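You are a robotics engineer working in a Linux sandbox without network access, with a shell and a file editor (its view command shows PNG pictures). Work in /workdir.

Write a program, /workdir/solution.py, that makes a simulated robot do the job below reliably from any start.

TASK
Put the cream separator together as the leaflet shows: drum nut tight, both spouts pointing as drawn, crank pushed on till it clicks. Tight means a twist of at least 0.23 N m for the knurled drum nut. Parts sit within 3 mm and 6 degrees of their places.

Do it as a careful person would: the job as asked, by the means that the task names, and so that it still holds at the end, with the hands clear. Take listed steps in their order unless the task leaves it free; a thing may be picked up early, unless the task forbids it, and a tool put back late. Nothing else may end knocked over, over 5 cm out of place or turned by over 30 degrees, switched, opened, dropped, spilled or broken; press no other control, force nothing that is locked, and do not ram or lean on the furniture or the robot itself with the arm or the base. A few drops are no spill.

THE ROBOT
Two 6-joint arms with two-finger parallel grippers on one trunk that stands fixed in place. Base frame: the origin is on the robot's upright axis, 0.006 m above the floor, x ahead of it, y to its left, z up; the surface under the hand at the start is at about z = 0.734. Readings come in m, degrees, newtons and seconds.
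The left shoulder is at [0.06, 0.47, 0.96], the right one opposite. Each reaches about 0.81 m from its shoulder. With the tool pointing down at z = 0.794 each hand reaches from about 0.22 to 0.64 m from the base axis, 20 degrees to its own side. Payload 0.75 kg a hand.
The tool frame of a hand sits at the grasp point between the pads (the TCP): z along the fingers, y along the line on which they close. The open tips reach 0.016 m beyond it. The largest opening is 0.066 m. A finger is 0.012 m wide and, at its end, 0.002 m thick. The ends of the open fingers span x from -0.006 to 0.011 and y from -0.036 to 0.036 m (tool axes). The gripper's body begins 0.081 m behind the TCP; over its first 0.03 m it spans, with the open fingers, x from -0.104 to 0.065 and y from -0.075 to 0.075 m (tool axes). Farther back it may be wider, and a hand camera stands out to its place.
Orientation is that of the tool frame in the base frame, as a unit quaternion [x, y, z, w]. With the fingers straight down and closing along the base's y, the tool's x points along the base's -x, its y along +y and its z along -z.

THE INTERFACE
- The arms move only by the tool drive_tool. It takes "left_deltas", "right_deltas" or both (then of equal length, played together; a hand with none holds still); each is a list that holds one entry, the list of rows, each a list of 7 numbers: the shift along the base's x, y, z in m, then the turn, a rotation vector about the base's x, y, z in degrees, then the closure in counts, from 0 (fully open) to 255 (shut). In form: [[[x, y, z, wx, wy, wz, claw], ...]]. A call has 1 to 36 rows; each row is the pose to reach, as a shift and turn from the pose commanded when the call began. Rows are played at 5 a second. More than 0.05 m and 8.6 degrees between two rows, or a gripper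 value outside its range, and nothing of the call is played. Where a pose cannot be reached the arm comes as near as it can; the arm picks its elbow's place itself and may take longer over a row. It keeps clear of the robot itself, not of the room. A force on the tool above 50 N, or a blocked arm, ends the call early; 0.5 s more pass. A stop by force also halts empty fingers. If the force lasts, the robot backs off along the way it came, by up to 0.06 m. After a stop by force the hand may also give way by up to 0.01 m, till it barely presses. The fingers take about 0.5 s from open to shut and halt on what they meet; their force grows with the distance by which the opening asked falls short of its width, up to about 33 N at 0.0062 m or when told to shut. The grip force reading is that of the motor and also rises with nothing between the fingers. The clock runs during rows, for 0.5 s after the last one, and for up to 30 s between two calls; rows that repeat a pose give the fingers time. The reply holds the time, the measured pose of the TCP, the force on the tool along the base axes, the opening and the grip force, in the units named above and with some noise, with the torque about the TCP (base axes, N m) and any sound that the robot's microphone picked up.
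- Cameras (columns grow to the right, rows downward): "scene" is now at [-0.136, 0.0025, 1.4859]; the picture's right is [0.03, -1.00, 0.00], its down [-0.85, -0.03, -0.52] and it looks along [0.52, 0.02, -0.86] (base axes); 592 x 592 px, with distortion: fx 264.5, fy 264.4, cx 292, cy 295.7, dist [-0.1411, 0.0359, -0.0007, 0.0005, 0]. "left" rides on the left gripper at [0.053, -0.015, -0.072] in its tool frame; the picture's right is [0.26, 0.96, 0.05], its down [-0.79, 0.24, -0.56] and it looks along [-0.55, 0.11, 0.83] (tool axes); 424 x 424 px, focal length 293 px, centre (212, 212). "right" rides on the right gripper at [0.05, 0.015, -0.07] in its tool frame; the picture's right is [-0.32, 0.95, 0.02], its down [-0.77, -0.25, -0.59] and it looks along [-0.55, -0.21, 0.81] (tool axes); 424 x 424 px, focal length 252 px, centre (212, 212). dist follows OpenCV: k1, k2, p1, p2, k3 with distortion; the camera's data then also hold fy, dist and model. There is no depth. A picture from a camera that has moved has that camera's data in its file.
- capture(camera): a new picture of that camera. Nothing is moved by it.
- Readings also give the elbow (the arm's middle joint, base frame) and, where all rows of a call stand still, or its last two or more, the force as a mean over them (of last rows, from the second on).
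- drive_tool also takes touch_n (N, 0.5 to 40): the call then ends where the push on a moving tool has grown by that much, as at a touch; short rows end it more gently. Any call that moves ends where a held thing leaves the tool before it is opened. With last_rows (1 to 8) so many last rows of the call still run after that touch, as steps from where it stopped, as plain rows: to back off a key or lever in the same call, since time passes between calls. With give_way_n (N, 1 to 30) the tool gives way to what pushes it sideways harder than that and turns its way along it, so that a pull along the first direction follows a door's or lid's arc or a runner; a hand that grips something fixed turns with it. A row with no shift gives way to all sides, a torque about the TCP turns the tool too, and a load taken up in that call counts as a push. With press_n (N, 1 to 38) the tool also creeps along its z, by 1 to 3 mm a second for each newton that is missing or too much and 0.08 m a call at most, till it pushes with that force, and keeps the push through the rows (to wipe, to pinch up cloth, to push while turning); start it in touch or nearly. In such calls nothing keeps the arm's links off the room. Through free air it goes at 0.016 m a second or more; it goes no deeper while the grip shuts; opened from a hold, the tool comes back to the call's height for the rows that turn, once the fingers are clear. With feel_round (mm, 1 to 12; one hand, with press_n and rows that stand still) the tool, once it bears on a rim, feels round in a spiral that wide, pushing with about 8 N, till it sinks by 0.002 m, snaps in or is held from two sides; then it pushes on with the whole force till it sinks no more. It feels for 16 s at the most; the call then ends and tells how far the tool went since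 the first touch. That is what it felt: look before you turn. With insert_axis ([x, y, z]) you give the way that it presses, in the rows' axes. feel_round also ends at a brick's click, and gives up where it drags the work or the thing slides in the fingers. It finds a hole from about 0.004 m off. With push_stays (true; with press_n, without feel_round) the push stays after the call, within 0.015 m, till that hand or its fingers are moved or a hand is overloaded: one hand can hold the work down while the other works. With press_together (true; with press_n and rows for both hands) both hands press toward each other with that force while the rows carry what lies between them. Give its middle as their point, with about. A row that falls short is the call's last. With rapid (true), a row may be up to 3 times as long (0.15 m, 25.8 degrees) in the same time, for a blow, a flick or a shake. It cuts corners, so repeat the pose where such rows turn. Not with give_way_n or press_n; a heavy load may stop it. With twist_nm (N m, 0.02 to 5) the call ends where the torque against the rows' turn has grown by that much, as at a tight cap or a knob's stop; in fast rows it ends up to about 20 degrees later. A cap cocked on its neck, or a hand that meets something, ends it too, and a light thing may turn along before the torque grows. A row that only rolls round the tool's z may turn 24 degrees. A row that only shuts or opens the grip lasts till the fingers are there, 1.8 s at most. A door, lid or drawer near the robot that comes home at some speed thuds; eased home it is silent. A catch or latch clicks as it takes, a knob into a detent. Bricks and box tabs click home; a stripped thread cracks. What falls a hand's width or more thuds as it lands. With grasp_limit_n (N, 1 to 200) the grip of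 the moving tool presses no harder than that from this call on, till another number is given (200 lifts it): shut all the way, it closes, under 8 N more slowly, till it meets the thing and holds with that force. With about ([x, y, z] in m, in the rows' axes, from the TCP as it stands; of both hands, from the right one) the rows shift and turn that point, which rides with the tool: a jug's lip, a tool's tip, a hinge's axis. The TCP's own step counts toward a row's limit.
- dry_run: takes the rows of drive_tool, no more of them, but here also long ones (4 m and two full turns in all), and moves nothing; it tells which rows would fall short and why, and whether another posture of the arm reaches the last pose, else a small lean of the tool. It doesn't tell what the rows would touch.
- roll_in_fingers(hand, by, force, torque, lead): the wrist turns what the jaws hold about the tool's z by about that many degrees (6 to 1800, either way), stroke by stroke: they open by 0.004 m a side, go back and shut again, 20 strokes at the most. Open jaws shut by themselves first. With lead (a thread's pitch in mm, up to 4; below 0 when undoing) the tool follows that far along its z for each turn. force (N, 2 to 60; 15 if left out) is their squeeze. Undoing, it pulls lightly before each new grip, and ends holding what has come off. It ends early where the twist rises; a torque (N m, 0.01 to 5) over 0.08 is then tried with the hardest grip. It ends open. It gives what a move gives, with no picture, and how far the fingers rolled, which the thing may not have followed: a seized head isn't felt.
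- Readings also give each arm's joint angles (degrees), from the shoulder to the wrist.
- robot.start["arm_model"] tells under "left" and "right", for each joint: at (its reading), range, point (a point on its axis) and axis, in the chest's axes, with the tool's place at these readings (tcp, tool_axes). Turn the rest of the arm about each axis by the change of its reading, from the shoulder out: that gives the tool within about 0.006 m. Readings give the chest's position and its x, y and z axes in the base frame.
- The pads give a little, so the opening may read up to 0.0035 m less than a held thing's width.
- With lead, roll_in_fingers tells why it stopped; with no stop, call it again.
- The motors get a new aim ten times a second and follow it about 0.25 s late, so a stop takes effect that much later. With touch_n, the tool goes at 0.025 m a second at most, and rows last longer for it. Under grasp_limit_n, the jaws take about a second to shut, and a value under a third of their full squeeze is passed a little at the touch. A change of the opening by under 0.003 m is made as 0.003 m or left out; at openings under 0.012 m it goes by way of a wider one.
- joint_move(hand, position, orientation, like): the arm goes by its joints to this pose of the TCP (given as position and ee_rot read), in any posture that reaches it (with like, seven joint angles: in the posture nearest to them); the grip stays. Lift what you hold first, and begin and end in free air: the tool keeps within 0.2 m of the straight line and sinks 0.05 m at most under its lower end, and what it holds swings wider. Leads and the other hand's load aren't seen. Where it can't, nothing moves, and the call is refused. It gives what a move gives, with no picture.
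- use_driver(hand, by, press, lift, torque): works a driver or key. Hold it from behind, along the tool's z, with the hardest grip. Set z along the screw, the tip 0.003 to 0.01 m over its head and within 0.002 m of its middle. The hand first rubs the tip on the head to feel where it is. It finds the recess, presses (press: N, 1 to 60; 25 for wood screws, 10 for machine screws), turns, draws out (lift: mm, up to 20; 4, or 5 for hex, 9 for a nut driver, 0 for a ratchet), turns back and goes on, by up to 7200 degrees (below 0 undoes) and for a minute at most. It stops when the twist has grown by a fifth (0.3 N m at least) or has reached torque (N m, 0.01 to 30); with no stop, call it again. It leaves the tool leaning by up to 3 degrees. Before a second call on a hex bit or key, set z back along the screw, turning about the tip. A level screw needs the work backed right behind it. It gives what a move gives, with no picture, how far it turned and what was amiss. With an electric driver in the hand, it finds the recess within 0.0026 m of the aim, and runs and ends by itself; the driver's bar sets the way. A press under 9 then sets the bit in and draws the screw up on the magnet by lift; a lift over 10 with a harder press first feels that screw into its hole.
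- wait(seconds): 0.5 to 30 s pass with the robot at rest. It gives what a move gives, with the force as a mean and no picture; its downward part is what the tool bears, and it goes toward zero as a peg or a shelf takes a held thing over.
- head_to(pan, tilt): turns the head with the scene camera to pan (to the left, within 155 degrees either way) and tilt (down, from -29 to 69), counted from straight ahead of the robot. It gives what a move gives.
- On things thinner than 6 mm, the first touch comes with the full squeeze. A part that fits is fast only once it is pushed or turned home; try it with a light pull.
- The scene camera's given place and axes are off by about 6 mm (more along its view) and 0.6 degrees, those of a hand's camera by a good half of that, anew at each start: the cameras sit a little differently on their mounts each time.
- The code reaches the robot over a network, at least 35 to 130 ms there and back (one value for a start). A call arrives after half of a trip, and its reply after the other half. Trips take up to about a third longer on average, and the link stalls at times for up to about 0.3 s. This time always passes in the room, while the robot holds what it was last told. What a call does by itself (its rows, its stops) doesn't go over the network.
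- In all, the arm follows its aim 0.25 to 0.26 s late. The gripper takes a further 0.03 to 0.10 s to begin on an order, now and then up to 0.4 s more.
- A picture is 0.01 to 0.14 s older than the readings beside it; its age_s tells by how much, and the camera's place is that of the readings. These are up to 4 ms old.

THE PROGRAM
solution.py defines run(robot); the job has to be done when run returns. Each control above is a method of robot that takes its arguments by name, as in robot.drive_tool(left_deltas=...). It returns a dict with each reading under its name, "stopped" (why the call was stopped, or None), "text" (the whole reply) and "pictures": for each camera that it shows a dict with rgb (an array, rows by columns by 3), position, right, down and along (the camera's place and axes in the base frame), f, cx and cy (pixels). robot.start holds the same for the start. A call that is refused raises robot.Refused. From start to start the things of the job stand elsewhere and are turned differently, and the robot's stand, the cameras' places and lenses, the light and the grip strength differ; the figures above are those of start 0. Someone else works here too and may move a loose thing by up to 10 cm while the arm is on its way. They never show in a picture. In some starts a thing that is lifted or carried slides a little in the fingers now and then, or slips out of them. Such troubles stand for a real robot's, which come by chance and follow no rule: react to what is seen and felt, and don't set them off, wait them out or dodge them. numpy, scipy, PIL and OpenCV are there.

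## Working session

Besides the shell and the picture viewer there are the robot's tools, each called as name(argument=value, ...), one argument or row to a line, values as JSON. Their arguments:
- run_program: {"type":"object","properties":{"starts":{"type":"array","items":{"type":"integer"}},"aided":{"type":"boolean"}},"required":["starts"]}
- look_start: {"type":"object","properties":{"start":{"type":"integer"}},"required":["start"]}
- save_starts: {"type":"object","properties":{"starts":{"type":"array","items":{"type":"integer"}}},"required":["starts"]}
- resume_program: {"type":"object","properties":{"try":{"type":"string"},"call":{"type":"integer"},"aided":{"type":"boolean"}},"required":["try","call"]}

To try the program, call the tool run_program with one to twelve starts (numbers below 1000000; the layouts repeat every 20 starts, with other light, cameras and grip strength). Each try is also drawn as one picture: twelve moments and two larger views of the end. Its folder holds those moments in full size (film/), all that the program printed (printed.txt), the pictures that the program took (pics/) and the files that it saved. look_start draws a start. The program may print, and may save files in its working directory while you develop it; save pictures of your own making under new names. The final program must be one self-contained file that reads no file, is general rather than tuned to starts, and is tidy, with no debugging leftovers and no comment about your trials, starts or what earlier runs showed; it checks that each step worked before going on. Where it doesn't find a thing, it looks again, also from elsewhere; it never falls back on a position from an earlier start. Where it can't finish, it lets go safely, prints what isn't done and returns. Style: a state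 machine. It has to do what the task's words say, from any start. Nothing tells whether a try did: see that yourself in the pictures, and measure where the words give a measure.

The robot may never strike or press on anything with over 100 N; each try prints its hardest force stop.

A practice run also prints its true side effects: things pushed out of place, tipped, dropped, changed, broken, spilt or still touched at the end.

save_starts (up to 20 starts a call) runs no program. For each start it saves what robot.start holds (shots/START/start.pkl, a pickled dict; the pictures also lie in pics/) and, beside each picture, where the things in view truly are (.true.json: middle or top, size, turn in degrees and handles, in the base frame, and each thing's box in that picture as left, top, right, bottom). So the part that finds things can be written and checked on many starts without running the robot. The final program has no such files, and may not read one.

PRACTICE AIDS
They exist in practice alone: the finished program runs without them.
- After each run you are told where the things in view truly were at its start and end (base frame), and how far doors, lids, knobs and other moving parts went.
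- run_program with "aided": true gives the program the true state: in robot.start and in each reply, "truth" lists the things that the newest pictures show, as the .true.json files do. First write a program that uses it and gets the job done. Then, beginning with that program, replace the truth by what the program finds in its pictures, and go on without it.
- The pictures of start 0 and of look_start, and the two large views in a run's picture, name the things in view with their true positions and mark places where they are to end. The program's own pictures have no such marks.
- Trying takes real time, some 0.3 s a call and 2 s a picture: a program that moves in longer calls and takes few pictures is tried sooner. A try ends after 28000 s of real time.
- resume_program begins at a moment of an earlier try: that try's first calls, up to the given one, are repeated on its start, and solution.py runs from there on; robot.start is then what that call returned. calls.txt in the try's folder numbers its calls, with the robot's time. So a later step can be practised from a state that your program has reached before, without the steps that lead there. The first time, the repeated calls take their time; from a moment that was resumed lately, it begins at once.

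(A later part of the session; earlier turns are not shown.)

```bash
cd /workdir && cat src/a_head.py src/b_arm.py
```

```text
"""Puts a cream separator together with two arms, guided by the hand cameras."""
from collections import Counter, namedtuple
from copy import copy
from functools import lru_cache
from itertools import product

import cv2
import numpy as np
from scipy.spatial.distance import cdist
from scipy.spatial.transform import Rotation

MM = 0.001
X, Y, Z = np.eye(3)


# ---------------------------------------------------------------- geometry

def unit(v):
    v = np.asarray(v, float)
    return v / (np.linalg.norm(v, axis=-1, keepdims=True) + 1e-12)


def spin(vector):
    """Rotation matrix of a rotation vector in radians."""
    return cv2.Rodrigues(np.asarray(vector, float))[0]


def turn(axis, degrees):
    return spin(unit(axis) * np.radians(degrees))


def rotvec(matrix):
    return Rotation.from_matrix(matrix).as_rotvec()


def between(a, b):
    """The smallest rotation that takes direction a to direction b."""
    a, b = unit(a), unit(b)
    axis = np.cross(a, b)
    return spin(unit(axis) * np.arctan2(np.linalg.norm(axis), a @ b))


def angle(a, b):
    return float(np.degrees(np.arccos(np.clip(unit(a) @ unit(b), -1, 1))))


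def heading(v):
    return float(np.degrees(np.arctan2(v[1], v[0])))


def wrap(degrees):
    return (degrees + 180.0) % 360.0 - 180.0


class Pose:
    """A rigid transform."""

    def __init__(self, p=(0, 0, 0), R=None):
        self.p = np.array(p, float)
        self.R = np.eye(3) if R is None else np.array(R, float)

    def __matmul__(self, other):
        return Pose(self.p + self.R @ other.p, self.R @ other.R)

    def __call__(self, points):
        return np.asarray(points, float) @ self.R.T + self.p

    def local(self, points):
        return (np.asarray(points, float) - self.p) @ self.R

    def inv(self):
        return Pose(-self.R.T @ self.p, self.R.T)

    def shifted(self, by):
        return Pose(self.p + by, self.R)

    def turned(self, R, about=None):
        about = self.p if about is None else about
        return Pose(about + R @ (self.p - about), R @ self.R)

    def towards(self, other, share):
        return Pose(self.p + share * (other.p - self.p), spin(share * rotvec(other.R @ self.R.T)) @ self.R)

    def angle(self, other):
        return float(np.degrees(np.arccos(np.clip((np.trace(self.R.T @ other.R) - 1) / 2, -1, 1))))

    @property
    def axis(self):
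        return self.R[:, 2]


# ---------------------------------------------------------------- arms

class Stopped(Exception):
    """A move ended early."""


WIDEST = 0.066
SIGHT = np.array([0, -0.1, 1])  # in a hand camera's frame: the middle of what the open fingers leave free
# Cross-sections of a finger in mm: along the tool's z, from and to along x, from and to outward of the pad.
FINGER = np.array([(-81, -21, 21, 4, 26), (-60, -29, 29, 5, 26), (-47, -24, 30, 4, 25), (-35, -19, 21, 3, 22),
                   (0, -7, 14, 0, 7), (16, -6, 11.5, 0, 2)])


def finger_spheres():
    spheres = []
    for z in (15, 12.5, 9.5, 6, 2, -3, -9, -17, -27, -39, -53, -69):
        x0, x1, y0, y1 = (np.interp(z, FINGER[:, 0], column) for column in FINGER.T[1:])
        r = (y1 - y0) / 2
        spheres += [(x, y0 + r, z, r) for x in np.linspace(x0 + r, x1 - r, int((x1 - x0) / (r + 2)) + 1)]
    return np.array(spheres) * MM


FINGER_SPHERES = finger_spheres()
GRIPPER_SPHERES = np.array([(x, y, -97, 21) for x in (-15, 15) for y in range(-60, 61, 20)]
                           + [(55, 17, -81, 17), (42, 17, -100, 16), (-80, 0, -116, 31), (-48, 0, -116, 25),
                              (0, 0, -130, 40), (0, 0, -165, 42)]) * MM


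class Arm:
    """One arm: kinematics, its calibration, and moves that allow for sag and joint friction."""

    # Likely size of the errors: shift and tilt of the base, joint offsets, shift and turn of the camera.
    DOUBT = np.r_[[3 * MM] * 3, np.radians([0.2, 0.2, 0.9, 0.5, 0.5, 2, 2, 2]),
                  2.5 * MM, 2.5 * MM, 4 * MM, np.radians([0.3] * 3)]
    LIMITS = np.radians([(-168, -170, 16, -165, 14, -168), (168, -11, 160, 165, 122, 168)])
    SPARE = np.radians([5, 2, 9, 8, 3, 5])
    WEIGHTS = np.array([7.8, 7.8, 8.8])  # N: upper arm, forearm, hand

    def __init__(self, robot, side):
        self.robot, self.side = robot, side
        self.sign = 1 if side == "left" else -1
        model = robot.start["arm_model"][side]
        chest = np.array(robot.start["chest position"])
        points = np.array([model["point"][1], model["point"][3], model["point"][5], model["tcp"]]) + chest
        self.shoulder = points[0]
        self.links = np.linalg.norm(np.diff(points, axis=0), axis=1)
        tool = Pose(points[3], Rotation.from_matrix(np.transpose(model["tool_axes"])).as_matrix())
        self.mount = tool.inv() @ camera_pose(robot.start["pictures"][side])
        self.errors = np.zeros(17)
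        self.lag, self.lag_doubt = np.zeros((6, 2)), np.tile(np.diag(np.radians([0.3, 0.08]) ** 2), (6, 1, 1))
        self.claw, self.load, self.hold = 0, None, Pose()
        self.read(robot.start)
        self.aim, self.adrift, self.sliding = self.q, True, np.zeros(6)

    def frames(self, q):
        """The frame after each joint, and last the tool's."""
        frame, out = Pose(self.shoulder), []
        for axis, value, length in zip((Z, Y, Y, X, Y, X), q, (0, 0, self.links[0], self.links[1], 0, 0)):
            frame = frame @ Pose(X * length, spin(axis * value))
            out.append(frame)
        return out + [frame @ Pose(X * self.links[2], turn(Y, 90))]

    def forward(self, q):
        return self.frames(q)[-1]

    def inverse(self, pose):
        """The posture with the elbow up and the wrist bent forward."""
        upper, fore, hand = self.links
        d = pose.p - hand * pose.axis - self.shoulder
        bend = np.arccos(np.clip((d @ d - upper ** 2 - fore ** 2) / (2 * upper * fore), -1, 1))
        lift = np.arctan2(d[2], np.hypot(d[0], d[1])) + np.arctan2(fore * np.sin(bend), upper + fore * np.cos(bend))
        waist = np.arctan2(d[1], d[0])
        m = (spin(Z * waist) @ spin(Y * (bend - lift))).T @ pose.R @ turn(Y, -90)
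        roll = np.arctan2(m[1, 0], -m[2, 0])
        m = spin(-X * roll) @ m
        return np.array([waist, -lift, bend, roll, np.arctan2(-m[2, 0], m[0, 0]), np.arctan2(-m[1, 2], m[1, 1])])

    def base(self):
        return Pose().turned(spin([*self.errors[3:5], 0]), self.shoulder).shifted(self.errors[:3])

    def tool(self, q=None):
        """Where the tool truly is at these joint readings."""
        return self.base() @ self.forward((self.q if q is None else q) + self.errors[5:11])

    def joints(self, pose):
        """The joint readings at which the tool truly has this pose."""
        return self.inverse(self.base().inv() @ pose) - self.errors[5:11]

    def eye(self):
        return self.mount @ Pose(self.errors[11:14], spin(self.errors[14:]))

    def eye_jacobian(self, q):
        """How the camera shifts and turns with each of the errors."""
        frames = self.frames(q + self.errors[5:11])
        lens = frames[-1] @ self.eye()
        axes = np.array([X, Y] + [frame.R @ axis for frame, axis in zip(frames, (Z, Y, Y, X, Y, X))])
        pivots = np.array([self.shoulder] * 2 + [frame.p for frame in frames[:6]])
        jacobian = np.zeros((6, 17))
        jacobian[:3, :3], jacobian[:3, 11:14], jacobian[3:, 14:] = np.eye(3), lens.R, lens.R
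        jacobian[:, 3:11] = np.hstack([np.cross(axes, lens.p - pivots), axes]).T
        return jacobian

    def gaze(self, target, bearing, dip, distance, cant=0.0):
        """The tool's pose in which its camera has the target between the open fingers."""
        sight = turn(Z, bearing) @ turn(Y, dip) @ X
        R = turn(Z, bearing) @ turn(Y, dip + 123)
        R = turn(sight, cant) @ between(R @ self.mount.R @ SIGHT, sight) @ R
        return Pose(target - sight * distance - R @ self.mount.p, R)

    def rest(self):
        offset = np.array([0.2, 0.08 * self.sign, 0.19])
        return self.inverse(Pose(self.shoulder + offset, turn(Z, heading(offset)) @ turn(Y, 180)))

    def strain(self, q):
        """How awkward a posture is: 0 well inside the joints' ranges, infinite outside them."""
        room = np.degrees(np.minimum(q - self.LIMITS[0], self.LIMITS[1] - q))
        return np.inf if room.min() < 0 else float(np.maximum(0, 1 - room / [10, 5, 30, 60, 15, 20]) ** 2 @ [1, 1, 3, 1, 1, 1])

    def spheres(self, q, opening):
        """Spheres that cover the fingers, the gripper and the arm's links."""
        frames = self.frames(q + self.errors[5:11])
        fingers = FINGER_SPHERES + [0, opening / 2, 0, 0]
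        hand = np.vstack([fingers, fingers * [1, -1, 1, 1], GRIPPER_SPHERES * [1, -self.sign, 1, 1]])
        links = np.vstack([np.linspace(frames[4].p, frames[2].p, 7), np.linspace(frames[2].p, frames[1].p, 6)[1:3]])
        return self.base()(np.vstack([frames[6](hand[:, :3]), links])), np.r_[hand[:, 3], np.full(len(links), 0.05)]

    def band(self, q):
        """Sag and friction: the middle and the half width of the range in which each joint rests beside its aim."""
        frames = self.frames(q)
        centres = np.array([(frames[1].p + frames[2].p) / 2, (frames[2].p + frames[4].p) / 2, frames[6]([-0.02, 0, -0.1])])
        shoulder, elbow, roll = (self.WEIGHTS[j - 1:] @ np.cross(Z, centres[j - 1:] - frames[j].p) @ frames[j].R @ axis
                                 for j, axis in ((1, Y), (2, Y), (3, X)))
        return self.lag + np.radians([[0, 0.5 + 0.115 * shoulder, 0.1 * elbow, 0.6 * roll, 0, 0],
                                      [0.16, 0.55 + 0.075 * shoulder, 0.4, 0.2, 0.2, 0.2]]).T

    def learn(self, travel):
        """Kalman update of each joint's band from where it has come to rest."""
        self.lag_doubt += np.radians([0.06, 0.005]) ** 2 * np.eye(2) + (travel * np.array([0.012, 0.002])) ** 2 * np.eye(2)
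        for j, (middle, half) in enumerate(self.band(self.q)):
            lag = self.q[j] - self.aim[j] - middle
            if abs(self.sliding[j]) < 1 and abs(lag) > half:
                self.sliding[j] = -np.sign(lag)
            if abs(self.sliding[j]) == 1:
                row = np.array([1, -self.sliding[j]])
                gain = self.lag_doubt[j] @ row / (row @ self.lag_doubt[j] @ row + np.radians(0.03) ** 2)
                self.lag[j] += gain * (lag + self.sliding[j] * half)
                self.lag_doubt[j] -= np.outer(gain, row @ self.lag_doubt[j])

    def read(self, reply):
        self.reply = reply
        self.q = self.inverse(Pose(reply[self.side + "_position"], Rotation.from_quat(reply[self.side + "_ee_rot"]).as_matrix()))
        self.opening = reply[self.side + "_opening"]
        if self.load:
            self.load.pose = self.tool() @ self.hold

    def reset(self, q):
        """Goes to q by an absolute command, after which the motors' aim is known."""
        pose = self.forward(q)
        self.read(self.robot.joint_move(hand=self.side, position=pose.p.tolist(),
                                        orientation=Rotation.from_matrix(pose.R).as_quat().tolist()))
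        self.aim, self.adrift = q, False
        self.lag[:, 0] = 0
        self.feel_friction()

    def feel_friction(self):
        middle, half = self.band(self.q).T
        self.sliding = np.clip((self.aim + middle - self.q) / half, -1, 1)

    def send(self, aims, **options):
        """Plays these aims of the motors; returns False if the robot ended the move early."""
        poses = [self.forward(self.aim)]
        for aim in map(self.forward, aims):
            last = poses[-1]
            count = int(max(np.linalg.norm(aim.p - last.p) / 0.048, aim.angle(last) / 8.3)) + 1
            poses += [last.towards(aim, (k + 1) / count) for k in range(count)]
        for k in range(0, len(poses) - 1, 36):
            rows = [[*(pose.p - poses[k].p).tolist(), *np.degrees(rotvec(pose.R @ poses[k].R.T)).tolist(), self.claw]
                    for pose in poses[k + 1:k + 37]]
            self.read(self.robot.drive_tool(**{self.side + "_deltas": [rows]}, **options))
            if self.reply["stopped"] or "out of reach" in self.reply["text"]:
                note(kind="stop", text=self.reply["text"].split("time_s")[0], stopped=self.reply["stopped"])
                self.aim, self.adrift = self.q - self.band(self.q)[:, 0], True
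                self.sliding = np.zeros(6)
                self.lag_doubt[:, 0, 0] += np.radians(1) ** 2
                return False
        self.aim = aims[-1]
        return True

    def follow(self, path, free=True, **options):
        """Moves through these postures. In free air, the lag at the end is learnt from."""
        aims, first, last = [], self.q, self.q
        for q in path:
            self.sliding = np.clip(self.sliding + (q - last) / np.radians(0.04), -1, 1)
            middle, half = self.band(q).T
            aims.append(q - middle + self.sliding * half)
            last = q
        if not self.send(aims + aims[-1:], **options):
            raise Stopped(self.reply["stopped"] or "out of reach")
        if free:
            self.learn(abs(self.q - first).max())

    def sweep(self, postures, pace=0.03):
        """Moves by the joints through a few postures, starting and ending gently."""
        path = []
        for a, b in zip([self.q, *postures], postures):
            share = np.linspace(0, 1, int(1.5 * self.way(a, b) / pace) + 2)[1:]
            path += [a + (b - a) * s * s * (3 - 2 * s) for s in share]
        self.follow(path)

    def way(self, a, b):
        return float(np.linalg.norm((a - b) * [0.55, 0.5, 0.35, 0.2, 0.22, 0.2]))

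    def line(self, goal, pace=0.012, free=True, **options):
        """Moves the tool straight to a pose."""
        tool = self.tool()
        count = int(max(np.linalg.norm(goal.p - tool.p) / pace, goal.angle(tool) / 5)) + 1
        path = [self.joints(tool.towards(goal, (k + 1) / count)) for k in range(count)]
        if any(((q < self.LIMITS[0] - self.SPARE) | (q > self.LIMITS[1] + self.SPARE)).any() for q in path):
            raise Stopped("out of reach")
        self.follow(path, free, **options)

    def fingers(self, opening, force=200):
        self.claw = int(np.clip(round(255 * (1 - opening / WIDEST)), 0, 255))
        self.send([self.aim] * 3, grasp_limit_n=force)


def camera_pose(picture):
    axes = np.transpose([picture["right"], picture["down"], picture["along"]])
    return Pose(picture["position"], Rotation.from_matrix(axes).as_matrix())
```

```bash
cd /workdir && cat src/c_shapes.py
```

```text
# ---------------------------------------------------------------- shapes

class Lathe:
    """A solid of revolution. The profile is (radius, height) in mm, counter-clockwise round the material;
    the corners listed in smooth show no edge of their own."""

    def __init__(self, profile, smooth=(), origin=(0, 0, 0), axis=Z):
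        self.frame = Pose(np.array(origin) * MM, between(Z, axis))
        self.corner = np.array(profile) * MM
        self.side = np.roll(self.corner, -1, axis=0) - self.corner
        self.normal = unit(self.side[:, ::-1] * [1, -1])
        self.smooth = np.isin(np.arange(len(profile)), smooth)
        middle = (self.corner[:, 1].min() + self.corner[:, 1].max()) / 2
        self.centre = self.frame(Z * middle)
        self.radius = np.linalg.norm(self.corner - [0, middle], axis=1).max()

    def outline(self, eye, step):
        """Points on the edges and contours that face the eye, and their tangents."""
        e = self.frame.local(eye)
        (r, z), n = self.corner.T, self.normal
        away, bearing = np.hypot(e[0], e[1]) + 1e-9, np.arctan2(e[1], e[0])
        level = n[:, 0] * r + n[:, 1] * (z - e[2])
        i, share = spread(np.where(r > MM, np.clip(2 * np.pi * r / step, 12, 160), 0))
        phase = 2 * np.pi * share
        before, after = (n[k, 0] * away * np.cos(phase) > level[k] for k in (i - 1, i))
        seen = np.where(self.smooth[i], before != after, before | after)
        i, phase = i[seen], phase[seen]
        grazing = level / (n[:, 0] * away + 1e-12)
        j, share = spread(np.where((abs(grazing) < 1) & (r + np.roll(r, -1) > 0),
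                                   np.linalg.norm(self.side, axis=1) / step + 0.5, 0))
        flank = self.corner[j] + share[:, None] * self.side[j]
        rz = np.vstack([self.corner[i], flank, flank])
        phase = bearing + np.concatenate([phase, np.arccos(grazing[j]), -np.arccos(grazing[j])])
        cos, sin = np.cos(phase), np.sin(phase)
        slope = np.vstack([np.zeros((len(i), 2)), unit(self.side[j]), unit(self.side[j])])
        round_ = np.arange(len(phase)) < len(i)
        tangent = np.c_[slope[:, 0] * cos - round_ * sin, slope[:, 0] * sin + round_ * cos, slope[:, 1]]
        return self.frame(np.c_[rz[:, 0] * cos, rz[:, 0] * sin, rz[:, 1]]), tangent @ self.frame.R.T

    def surface(self, step):
        side, share = spread(np.linalg.norm(self.side, axis=1) / step + 0.8)
        r, z = (self.corner[side] + share[:, None] * self.side[side]).T
        ring, share = spread(2 * np.pi * r / step + 0.5)
        return self.frame(np.c_[r[ring] * np.cos(2 * np.pi * share), r[ring] * np.sin(2 * np.pi * share), z[ring]])

    def hides(self, points, eye):
        p, e = self.frame.local(points), self.frame.local(eye)
        u, far = unit(e - p), np.linalg.norm(e - p, axis=1)[:, None]
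        rise = np.where(abs(self.side[:, 1]) < 1e-5, 1e-5, self.side[:, 1])
        above = p[:, 2:] - self.corner[:, 1]
        r0, r1 = self.corner[:, 0] + self.side[:, 0] / rise * above, self.side[:, 0] / rise * u[:, 2:]
        a = (u[:, :2] ** 2).sum(1)[:, None] - r1 ** 2 + 1e-15
        b = (u[:, :2] * p[:, :2]).sum(1)[:, None] - r0 * r1
        square = b * b - a * ((p[:, :2] ** 2).sum(1)[:, None] - r0 ** 2)
        t = (np.sqrt(np.maximum(square, 0)) * np.array([1, -1])[:, None, None] - b) / a
        share = (above + t * u[:, 2:]) / rise
        return ((square > 0) & (t > 1.2 * MM) & (t < far) & (share >= 0) & (share <= 1)).any((0, 2))

    def distance(self, points):
        p = self.frame.local(points)
        d = np.c_[np.hypot(p[:, 0], p[:, 1]), p[:, 2]][:, None] - self.corner
        share = np.clip((d * self.side).sum(2) / (self.side ** 2).sum(1), 0, 1)
        gap = np.linalg.norm(d - share[..., None] * self.side, axis=2).min(1)
        level = d[..., 1] / (self.side[:, 1] + 1e-12)
        inside = ((level >= 0) & (level < 1) & (level * self.side[:, 0] > d[..., 0])).sum(1) % 2
        return np.where(inside, -gap, gap)


class Box:
    """A block between two corners, in mm."""

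    def __init__(self, low, high):
        self.ends = np.array([low, high]) * MM
        self.centre = self.ends.mean(0)
        self.radius = np.linalg.norm(self.ends[1] - self.centre)

    def outline(self, eye, step):
        faces = np.array([eye < self.ends[0], eye > self.ends[1]])
        points, tangents = [np.zeros((0, 3))], [np.zeros((0, 3))]
        for k, u, v in np.ndindex(3, 2, 2):
            i, j = (k + 1) % 3, (k + 2) % 3
            if faces[u, i] or faces[v, j]:
                length = self.ends[1, k] - self.ends[0, k]
                share = spread([length / step + 0.5])[1]
                line = np.zeros((len(share), 3))
                line[:, k], line[:, i], line[:, j] = self.ends[0, k] + share * length, self.ends[u, i], self.ends[v, j]
                points.append(line)
                tangents.append(np.tile(np.eye(3)[k], (len(share), 1)))
        return np.vstack(points), np.vstack(tangents)

    def surface(self, step):
        return np.array(list(product(*(np.linspace(a, b, int((b - a) / step) + 2) for a, b in self.ends.T))))

    def hides(self, points, eye):
        t = (self.ends[:, None] - points) / (unit(eye - points) + 1e-12)
        enter, leave = t.min(0).max(1), t.max(0).min(1)
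        return (leave > enter + 1e-5) & (leave > 1.2 * MM) & (enter < np.linalg.norm(eye - points, axis=1))

    def distance(self, points):
        d = abs(points - self.centre) - (self.ends[1] - self.centre)
        return np.linalg.norm(np.maximum(d, 0), axis=1) + np.minimum(d.max(1), 0)


def spread(counts):
    """For so many samples on each of several pieces: the piece of each sample and its place (0..1) on it."""
    counts = np.asarray(counts).astype(int)
    piece = np.repeat(np.arange(len(counts)), counts)
    return piece, (np.arange(len(piece)) - (np.cumsum(counts) - counts)[piece] + 0.5) / counts[piece]


def rod(radius, length, origin, axis, smooth=(1,)):
    return Lathe([(0, 0), (radius, 0), (radius, length), (0, length)], smooth, origin, axis)


def spout(height, floor, hole, outlet):
    wall = [(53, 0), (56, 0), (56, 7), (62, 7), (62, height), (57.3, height), (57.3, floor), (hole, floor + 2.6),
            (hole, floor), (53, floor - 2)]
    return [Lathe(wall, (0, 2, 8, 9)), rod(8.5, 64, (61.5, 0, outlet), (1, 0, -0.1), (1, 2)),
            rod(8.4, 25, (124.7, 0, outlet - 5.5), (1, 0, -1))]


# The maker's sizes. A given machine is a few percent larger or smaller throughout: that scale is measured.
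SHAPES = {
    "body": [Lathe([(0, 11), (57.9, 11), (50.6, 31.3), (43.2, 63.8), (61, 109), (61, 125.2), (56.9, 125.2),
                    (56.9, 117.6), (40.3, 117.6), (40.3, 133.4), (31, 133.4), (31, 137.2), (29.9, 138.4),
                    (7, 138.4), (7, 225.3), (6, 226.3), (0, 226.3)], (2, 3, 4, 11, 14)),
             Box((-64, -74, 0), (64, 74, 10)),
             Lathe([(0, 50), (21.2, 50), (21.2, 63.7), (11.9, 70), (5.2, 70), (5.2, 88), (0, 88)], (1, 2, 3),
                   (0, 0, 94.3), -Y)]
            + [rod(5.1, 4, (x, y, 11), Z) for x in (-52.2, 52.2) for y in (-62.1, 62.1)],
    "ring": [Lathe([(31.7, 0), (39, 0), (39, 4), (31.7, 4)])],
    "carrier": [Lathe([(7.3, 0), (29, 0), (16, 18.5), (10.6, 18.5), (10.6, 63), (9.5, 67), (7.3, 67)], (4,))],
    "disc": [Lathe([(15, 16), (28, 0), (29, 0), (29, 2.9), (16.1, 18.7), (11.1, 18.7), (11.1, 16)], (0, 1, 3, 6))],
    "top disc": [Lathe([(15, 16), (28, 0), (29, 0), (29, 3), (16, 18.8), (14.8, 18.8), (14.8, 29.8), (11.2, 29.8),
                        (11.2, 16)], (0, 1, 3, 8))],
    "cover": [Lathe([(32, 0), (38, 0), (38, 40), (18.6, 68.4), (18.6, 78), (7.2, 78), (7.2, 72), (16, 66), (32, 40)],
                    (0, 2, 3, 6, 7, 8))],
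    "nut": [Lathe([(7.2, 0), (15.3, 0), (15.3, 12.9), (7.2, 12.9)])],
    "milk spout": spout(70, 49.1, 40.8, 54.9),
    "cream spout": spout(56, 24.9, 30, 31.3),
    "chamber": [Lathe([(4.9, 0), (56, 0), (56, 7), (62, 7), (62, 42), (58.2, 42), (58.2, 9.1), (53.9, 9.1), (53.9, 3.5),
                       (29.6, 3.5), (29.6, 10.5), (26.9, 10.5), (26.9, 3), (4.9, 3)], (0, 2))],
    "float": [Lathe([(0, 0), (24, 0), (24, 20.5), (20, 25), (0, 25)])],
    "tank": [Lathe([(7.2, 0), (56, 0), (56, 7), (61.7, 7), (93.9, 44.2), (100, 93), (98.1, 93), (91, 45), (58.1, 9.1),
                    (12, 9.1), (12, 34.7), (7.3, 34.7)], (0, 2, 3, 4, 7))],
    "plug": [Lathe([(0, 0), (5.5, 0), (5.5, 88.2), (12.1, 88.2), (12.1, 105.4), (0, 105.4)])],
    "crank": [Lathe([(0, 20), (6, 20), (6, 0), (11.8, 0), (11.8, 22.9), (0, 22.9)], (1,), axis=-Y),
              Box((10, -21.6, -6.3), (84.7, -14.6, 6.3)),
              Lathe([(0, 22), (8.8, 22), (11.8, 30.4), (11.8, 75.1), (7.9, 82.1), (0, 82.1)], (2, 3), (78.5, 0, 0), -Y)],
    "peg": [rod(8.9, 34.5, (0, 0, 11.2), Z)],
    "board": [Box((-81.7, -170, 0), (81.7, 170, 11.2))],
    "cross": [Box((-44, -11, 0), (44, 11, 11)), Box((-11, -44, 0), (11, 44, 10.9))],
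    "stand": [Lathe([(0, 0), (26.1, 0), (26.1, 5.9), (16, 5.9), (16, 36), (6.6, 36), (6.6, 6), (0, 6)])],
    "leaflet": [Box((0, -199, 3), (2, 199, 292))],
    "robot": [Box((-400, -700, 0), (175, 700, 833)), rod(60, 800, (-120, 0, 833), Z)]
             + [rod(75, 150, (60, y, 833), Z) for y in (-470, 470)],
}
RESTS_AT = {"ring": 11, "disc": 24.3, "plug": 6, "crank": 11.8}  # mm over the table, as laid out
SPOUTS = ("milk spout", "cream spout")
FOOTPRINT = {kind: solids[0].corner[:, 0].max() / MM for kind, solids in SHAPES.items()
             if kind not in ("crank", "plug", "peg", "board", "cross", "leaflet", "robot")}
# The parts that are not grey: logarithms of red over green and of blue over green.
HUES = {"ring": (0.7, -0.27), "carrier": (-0.4, 0.25), "top disc": (0.05, -0.65), "nut": (0.05, -0.55),
        "cream spout": (0.2, -0.9), "float": (0.75, -0.25), "stand": (0.2, -0.4)}


class Part:
    """A thing in the room. Its place is "table", "hand" or "machine"."""

    def __init__(self, kind, pose, scale):
        self.kind, self.pose, self.scale = kind, pose, scale
        self.solids = SHAPES[kind]
        self.place = "table"

    def at(self, pose):
        return Part(self.kind, pose, self.scale)

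    def point(self, mm):
        return self.pose(np.asarray(mm) * MM * self.scale)

    @property
    def middle(self):
        return self.pose(self.solids[0].centre * self.scale)

    def local(self, points):
        return self.pose.local(points) / self.scale

    def outline(self, eye, step):
        points, tangents = zip(*(solid.outline(self.local(eye), step) for solid in self.solids))
        return self.pose(np.vstack(points) * self.scale), np.vstack(tangents) @ self.pose.R.T

    def surface(self, step=0.012):
        return self.pose(np.vstack([solid.surface(step) for solid in self.solids]) * self.scale)

    def hides(self, points, eye):
        p, e = self.local(points), self.local(eye)
        rays = unit(p - e)
        hidden = np.zeros(len(p), bool)
        for solid in self.solids:
            d = solid.centre - e
            near = ~hidden & (d @ d - (rays @ d) ** 2 < solid.radius ** 2)
            if near.any():
                hidden[near] = solid.hides(p[near], e)
        return hidden

    def distance(self, points, beyond=0.08):
        """From each point to the surface; far ones are only told as being beyond."""
        p = self.local(points)
        gap = np.full(len(p), beyond)
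        for solid in self.solids:
            near = np.linalg.norm(p - solid.centre, axis=1) < solid.radius + beyond
            if near.any():
                gap[near] = np.minimum(gap[near], solid.distance(p[near]) * self.scale)
        return gap
```

```bash
cd /workdir && cat src/d_view.py
```

```text
# ---------------------------------------------------------------- pictures

class View:
    """A picture of a hand camera, with the means to match outlines against it."""

    def __init__(self, arm, picture):
        self.arm, self.opening = arm, arm.opening
        self.rgb, self.focal = picture["rgb"], picture["f"]
        self.centre = np.array([picture["cx"], picture["cy"]]) - 0.5
        self.size = np.array(self.rgb.shape[1::-1])
        self.q = arm.inverse(camera_pose(picture) @ arm.mount.inv())
        self.nudge, self.anchor, self.doubt = np.zeros(6), np.zeros(6), ROUGH_CAMERA
        self.locate()
        self.tones = cv2.GaussianBlur(np.sqrt(self.rgb.astype(np.float32) / 255 + 0.02), (0, 0), 0.6)
        self.free = self.beside_fingers()
        self.fields = {}

    def beside_fingers(self):
        """A mask of the pixels that this hand's fingers do not cover."""
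        mask = np.zeros(self.rgb.shape[:2], np.uint8)
        mask[3:-3, 3:-3] = 1
        corners = np.array([[(x, y, z + 1) for x in (x0 - 1, x1 + 1) for y in (y0 - 1.2, y1 + 1.2)]
                            for z, x0, x1, y0, y1 in FINGER]) * MM + Y * self.opening / 2
        for side in (1, -1):
            c = self.arm.eye().local(corners * [1, side, 1])
            pixels = np.round(c[..., :2] / np.maximum(c[..., 2:], 3 * MM) * self.focal + self.centre).astype(np.int32)
            for pair in zip(pixels, pixels[1:]):
                cv2.fillConvexPoly(mask, cv2.convexHull(np.vstack(pair)), 0)
        return mask > 0

    def blank(self, centres, radii):
        """Takes what these spheres cover out of the mask."""
        mask = self.free.astype(np.uint8)
        for pixel, depth, radius in zip(self.project(centres), self.pose.local(centres)[:, 2], radii):
            if depth > radius:
                cv2.circle(mask, np.round(pixel).astype(int).tolist(), int((radius + 2 * MM) * self.focal / depth) + 1, 0, -1)
        self.free = mask > 0

    def locate(self):
        pose = self.arm.tool(self.q) @ self.arm.eye()
        self.pose = pose.turned(spin(self.nudge[3:])).shifted(self.nudge[:3])

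    def frozen(self):
        """A copy whose camera stays where it is during fits."""
        view = copy(self)
        view.anchor, view.doubt = self.nudge, doubt(0, 0)
        return view

    def project(self, points):
        c = self.pose.local(points)
        return c[..., :2] / np.maximum(c[..., 2:], 1e-4) * self.focal + self.centre

    def shows(self, pixels):
        """Whether these pixels lie in the picture and beside the fingers."""
        at = np.clip(np.round(pixels), 0, self.size - 1).astype(int)
        return self.free[at[..., 1], at[..., 0]]

    def outline(self, parts, others=(), spacing=4.0):
        """Visible outline samples of the parts: points, pixels, normals in the picture, and which part."""
        eye = self.pose.p
        pieces = [(np.zeros((0, 3)), np.zeros((0, 3)), np.zeros(0, int))]
        for k, part in enumerate(parts):
            c = self.pose.local(part.pose(part.solids[0].centre))
            if (abs(c[:2]) < c[2] * self.size / 2 / self.focal + 0.2).all():
                points, tangents = part.outline(eye, max(np.linalg.norm(c), 0.08) * spacing / self.focal)
                pieces.append((points, tangents, np.full(len(points), k)))
        points, tangents, owner = (np.concatenate(column) for column in zip(*pieces))
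        keep = np.flatnonzero(self.shows(self.project(points)))
        for part in {*parts, *others}:
            keep = keep[~part.hides(points[keep], eye)]
        pixels = self.project(points[keep])
        along = unit(self.project(points[keep] + 1e-4 * tangents[keep]) - pixels)
        return points[keep], pixels, along[:, ::-1] * [1, -1], owner[keep]

    def edges(self, pixels, normals, reach):
        """The way along each normal to the best edge within reach pixels, and that edge's weight."""
        steps = np.arange(-2 * reach - 2, 2 * reach + 3) / 2
        lines = pixels[:, None] + steps[:, None] * normals[:, None]
        aside = (normals[:, ::-1] * [1.5, -1.5])[:, None]
        tones = sum(sample(self.tones, lines + k * aside, cv2.INTER_CUBIC) for k in (-1, 0, 1)) / 3
        slope, steps = np.linalg.norm(tones[:, 2:] - tones[:, :-2], axis=2), steps[2:-2]
        a, b, c = slope[:, :-2], slope[:, 1:-1], slope[:, 2:]
        merit = np.where((b >= a) & (b > c) & self.shows(lines[:, 2:-2]), b / (b + 0.03), 0)
        merit = merit * np.exp(-0.5 * (steps / (0.6 * reach)) ** 2)
        best = np.arange(len(pixels)), merit.argmax(1)
        a, b, c = a[best], b[best], c[best]
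        offset = steps[best[1]] + np.clip(0.25 * (a - c) / np.minimum(a - 2 * b + c, -1e-9), -0.5, 0.5)
        return offset, np.where(merit[best] > 0, np.clip((b - 0.008) / 0.03, 0, 1), 0)

    def grain(self, blur):
        """The direction of the edges at each pixel, as a vector of twice its angle."""
        if not self.fields:
            tones = cv2.GaussianBlur(self.tones, (0, 0), 0.6)
            gx, gy = cv2.Sobel(tones, cv2.CV_32F, 1, 0) / 8, cv2.Sobel(tones, cv2.CV_32F, 0, 1) / 8
            field = np.dstack([(gx * gx - gy * gy).sum(2), 2 * (gx * gy).sum(2)])
            self.fields[0] = field * (self.free / (np.linalg.norm(field, axis=2) + 0.012 ** 2))[..., None]
        if blur not in self.fields:
            self.fields[blur] = cv2.GaussianBlur(self.fields[0], (0, 0), blur)
        return self.fields[blur]

    def votes(self, part, places, others):
        """For a round part shifted to each of the places: its outline's agreement, and the share of it in sight."""
        middle = places + part.pose(part.solids[0].centre * part.scale)
        sight = self.pose.p - middle
        seen = np.flatnonzero((np.linalg.norm(sight, axis=1) < 0.6)
                              & (abs(self.project(middle) - self.centre) < self.size / 2).all(1))
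        for other in others:
            seen = seen[~other.hides(middle[seen], self.pose.p)]
        dips = np.round(np.degrees(np.arcsin(unit(sight[seen])[:, 2])) / 10) * 10
        field = np.dstack([self.grain(2.0) * self.free[..., None], self.free]).astype(np.float32)
        result = np.zeros((len(places), 2))
        for dip in np.unique(dips):
            group = seen[dips == dip]
            eye = part.pose.p + 0.45 * turn(Y, -dip) @ X
            points, tangents = part.outline(eye, 4 * MM)
            keep = np.flatnonzero(~part.hides(points, eye))
            keep = keep[np.linspace(0, len(keep) - 1, 40).astype(int)]
            toward = unit(sight[group] * [1, 1, 0])
            basis = self.pose.R.T @ np.stack([toward, np.cross(Z, toward), np.tile(Z, (len(group), 1))], axis=2)
            basis = basis.transpose(1, 0, 2).astype(np.float32)
            c = basis @ (points[keep] - part.pose.p).T.astype(np.float32)
            c += self.pose.local(places[group] + part.pose.p).T[..., None].astype(np.float32)
            t = basis @ tangents[keep].T.astype(np.float32)
            u, v = c[:2] / np.maximum(c[2], 0.01)
            du, dv = t[0] - u * t[2], t[1] - v * t[2]
            found = sample(field, np.dstack([u * self.focal + float(self.centre[0]), v * self.focal + float(self.centre[1])]))
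            along = (found[..., 0] * (dv * dv - du * du) - found[..., 1] * 2 * du * dv) / (du * du + dv * dv + 1e-9)
            result[group] = np.c_[along.mean(1), found[..., 2].mean(1)]
        return result

    def pull(self, points, normals):
        """How far each sample moves along its normal, in pixels, per metre that its point moves."""
        c = self.pose.local(points)
        return np.c_[normals, -(normals * c[:, :2]).sum(1) / c[:, 2]] * (self.focal / c[:, 2:]) @ self.pose.R.T


def sample(image, pixels, method=cv2.INTER_LINEAR):
    """The image's values at a two-dimensional array of pixel positions."""
    return cv2.remap(image, np.ascontiguousarray(pixels, np.float32), None, method, borderMode=cv2.BORDER_REPLICATE)


def doubled(normals):
    x, y = normals[..., 0], normals[..., 1]
    return np.stack([x * x - y * y, 2 * x * y], axis=-1)


class Overview:
    """A picture of the head's camera: coarse, but it shows the whole table."""

    def __init__(self, picture):
        self.rgb, self.pose = picture["rgb"].astype(np.float32), camera_pose(picture)
        self.focal = np.array([picture["f"], picture.get("fy", picture["f"])])
        self.centre = np.array([picture["cx"], picture["cy"]])
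        self.distortion = picture.get("dist", [0] * 5)

    def colours(self, points):
        c = self.pose.local(points)
        flat = c[..., :2] / c[..., 2:]
        square = (flat ** 2).sum(-1, keepdims=True)
        return sample(self.rgb, flat * (1 + square * (self.distortion[0] + square * self.distortion[1])) * self.focal + self.centre)

    def body(self, table):
        """The place of the largest red thing."""
        x, y = np.mgrid[0.25:0.8:0.004, -0.5:0.5:0.004]
        red, green, _ = np.moveaxis(self.colours(np.dstack([x, y, np.full(x.shape, table + 0.05)])), 2, 0)
        redness = cv2.GaussianBlur(np.clip(((red - green) / (red + green + 10) - 0.15) / 0.2, 0, 1), (0, 0), 10)
        return np.array([x.flat[redness.argmax()], y.flat[redness.argmax()]])

    def leaflet(self, table):
        """The pose at which the leaflet's sheet is brightest against what is round it."""
        (_, low, bottom), (_, high, top) = SHAPES["leaflet"][0].ends
        border = np.array([(0, y, z) for y in np.linspace(low, high, 12) for z in (bottom, top)]
                          + [(0, y, z) for z in np.linspace(bottom, top, 9) for y in (low, high)])
        rings = np.vstack([(border - Z * top / 2) * [1, 1 + k * 0.7, 1 + k] + Z * top / 2 for k in (-0.1, -0.03, 0.03, 0.1)])
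        places = np.array(list(product(np.arange(0.4, 1.0, 0.008), np.arange(-0.8, 0.9, 0.008), [table])))
        turns = [turn(Z, yaw) @ turn(Y, 30) for yaw in range(-30, 31, 2)]
        scores = np.array([np.log(self.colours(places[:, None] + rings @ R.T)[..., 0] + 20) @ np.repeat([1, -1], len(rings) // 2)
                           for R in turns])
        k, place = np.unravel_index(scores.argmax(), scores.shape)
        return Pose(places[place], turns[k])


DRAWING = (0, -131, 41)  # on the leaflet, in mm: the middle of the machine as drawn from above


def read_drawing(view, leaflet):
    """The line of sight to the view from above, and in it each spout's bearing on the body; None if unclear."""
    right, up = np.meshgrid(np.arange(-90, 90, 0.6), np.arange(-90, 90, 0.6))
    points = leaflet.point(np.dstack([0 * up, -right, up]) + DRAWING)
    pixels = view.project(points)
    tones = cv2.GaussianBlur(2 * np.log(sample(view.tones, pixels)), (0, 0), 0.7)
    slope = np.dstack(np.gradient(cv2.GaussianBlur(tones[..., 1], (0, 0), 1.5))[::-1])
    slope *= (view.shows(pixels) / (np.linalg.norm(slope, axis=2) + 0.03))[..., None]
    offsets = np.dstack(np.meshgrid(np.arange(-62, 63.0), np.arange(-62, 63.0)))
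    circles = []
    for radius in range(26, 58):
        kernel = unit(offsets) * np.maximum(0, 1 - abs(np.linalg.norm(offsets, axis=2, keepdims=True) - radius)) / (2 * np.pi * radius)
        score = sum(cv2.filter2D(slope[..., k], -1, kernel[..., k]) for k in (0, 1))
        circles.append((score.max(), radius, *np.unravel_index(score.argmax(), score.shape)))
    merit, radius, row, column = max(circles)
    degrees = np.arange(360.0)
    band = [column, row] + radius * np.linspace(1.08, 1.24, 6)[:, None, None] * np.c_[np.cos(np.radians(degrees)), np.sin(np.radians(degrees))]
    if merit < 0.45 or sample(view.shows(pixels).astype(np.float32), band).min() < 1:
        return None
    shade = sample(tones, band).mean(0)
    shade = np.median(shade, axis=0) - shade
    apart = abs(wrap(degrees[:, None] - degrees))
    stubs = []
    for signal in (shade[:, 0], shade[:, 2] - shade[:, 0], shade[:, 0]):  # the crank, the yellow spout, the white one
        signal = signal * np.all([abs(wrap(degrees - at)) > 12 for at, _ in stubs], axis=0)
        strength = (apart < 7) @ signal / 13
        weight = np.maximum(signal, 0) * (apart[strength.argmax()] < 11) + 1e-9
        stubs.append((strength.argmax() + wrap(degrees - strength.argmax()) @ weight / weight.sum(), strength.max()))
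    note(kind="drawing", merit=merit, radius=radius, stubs=np.round(stubs, 2).tolist())
    (crank, dark), (cream, yellow), (milk, pale) = stubs
    if dark < 0.4 or yellow < 0.12 or pale < 0.08:
        return None
    return unit(points[row, column] - view.pose.p), wrap(np.array([milk, cream]) - crank - 90)
```

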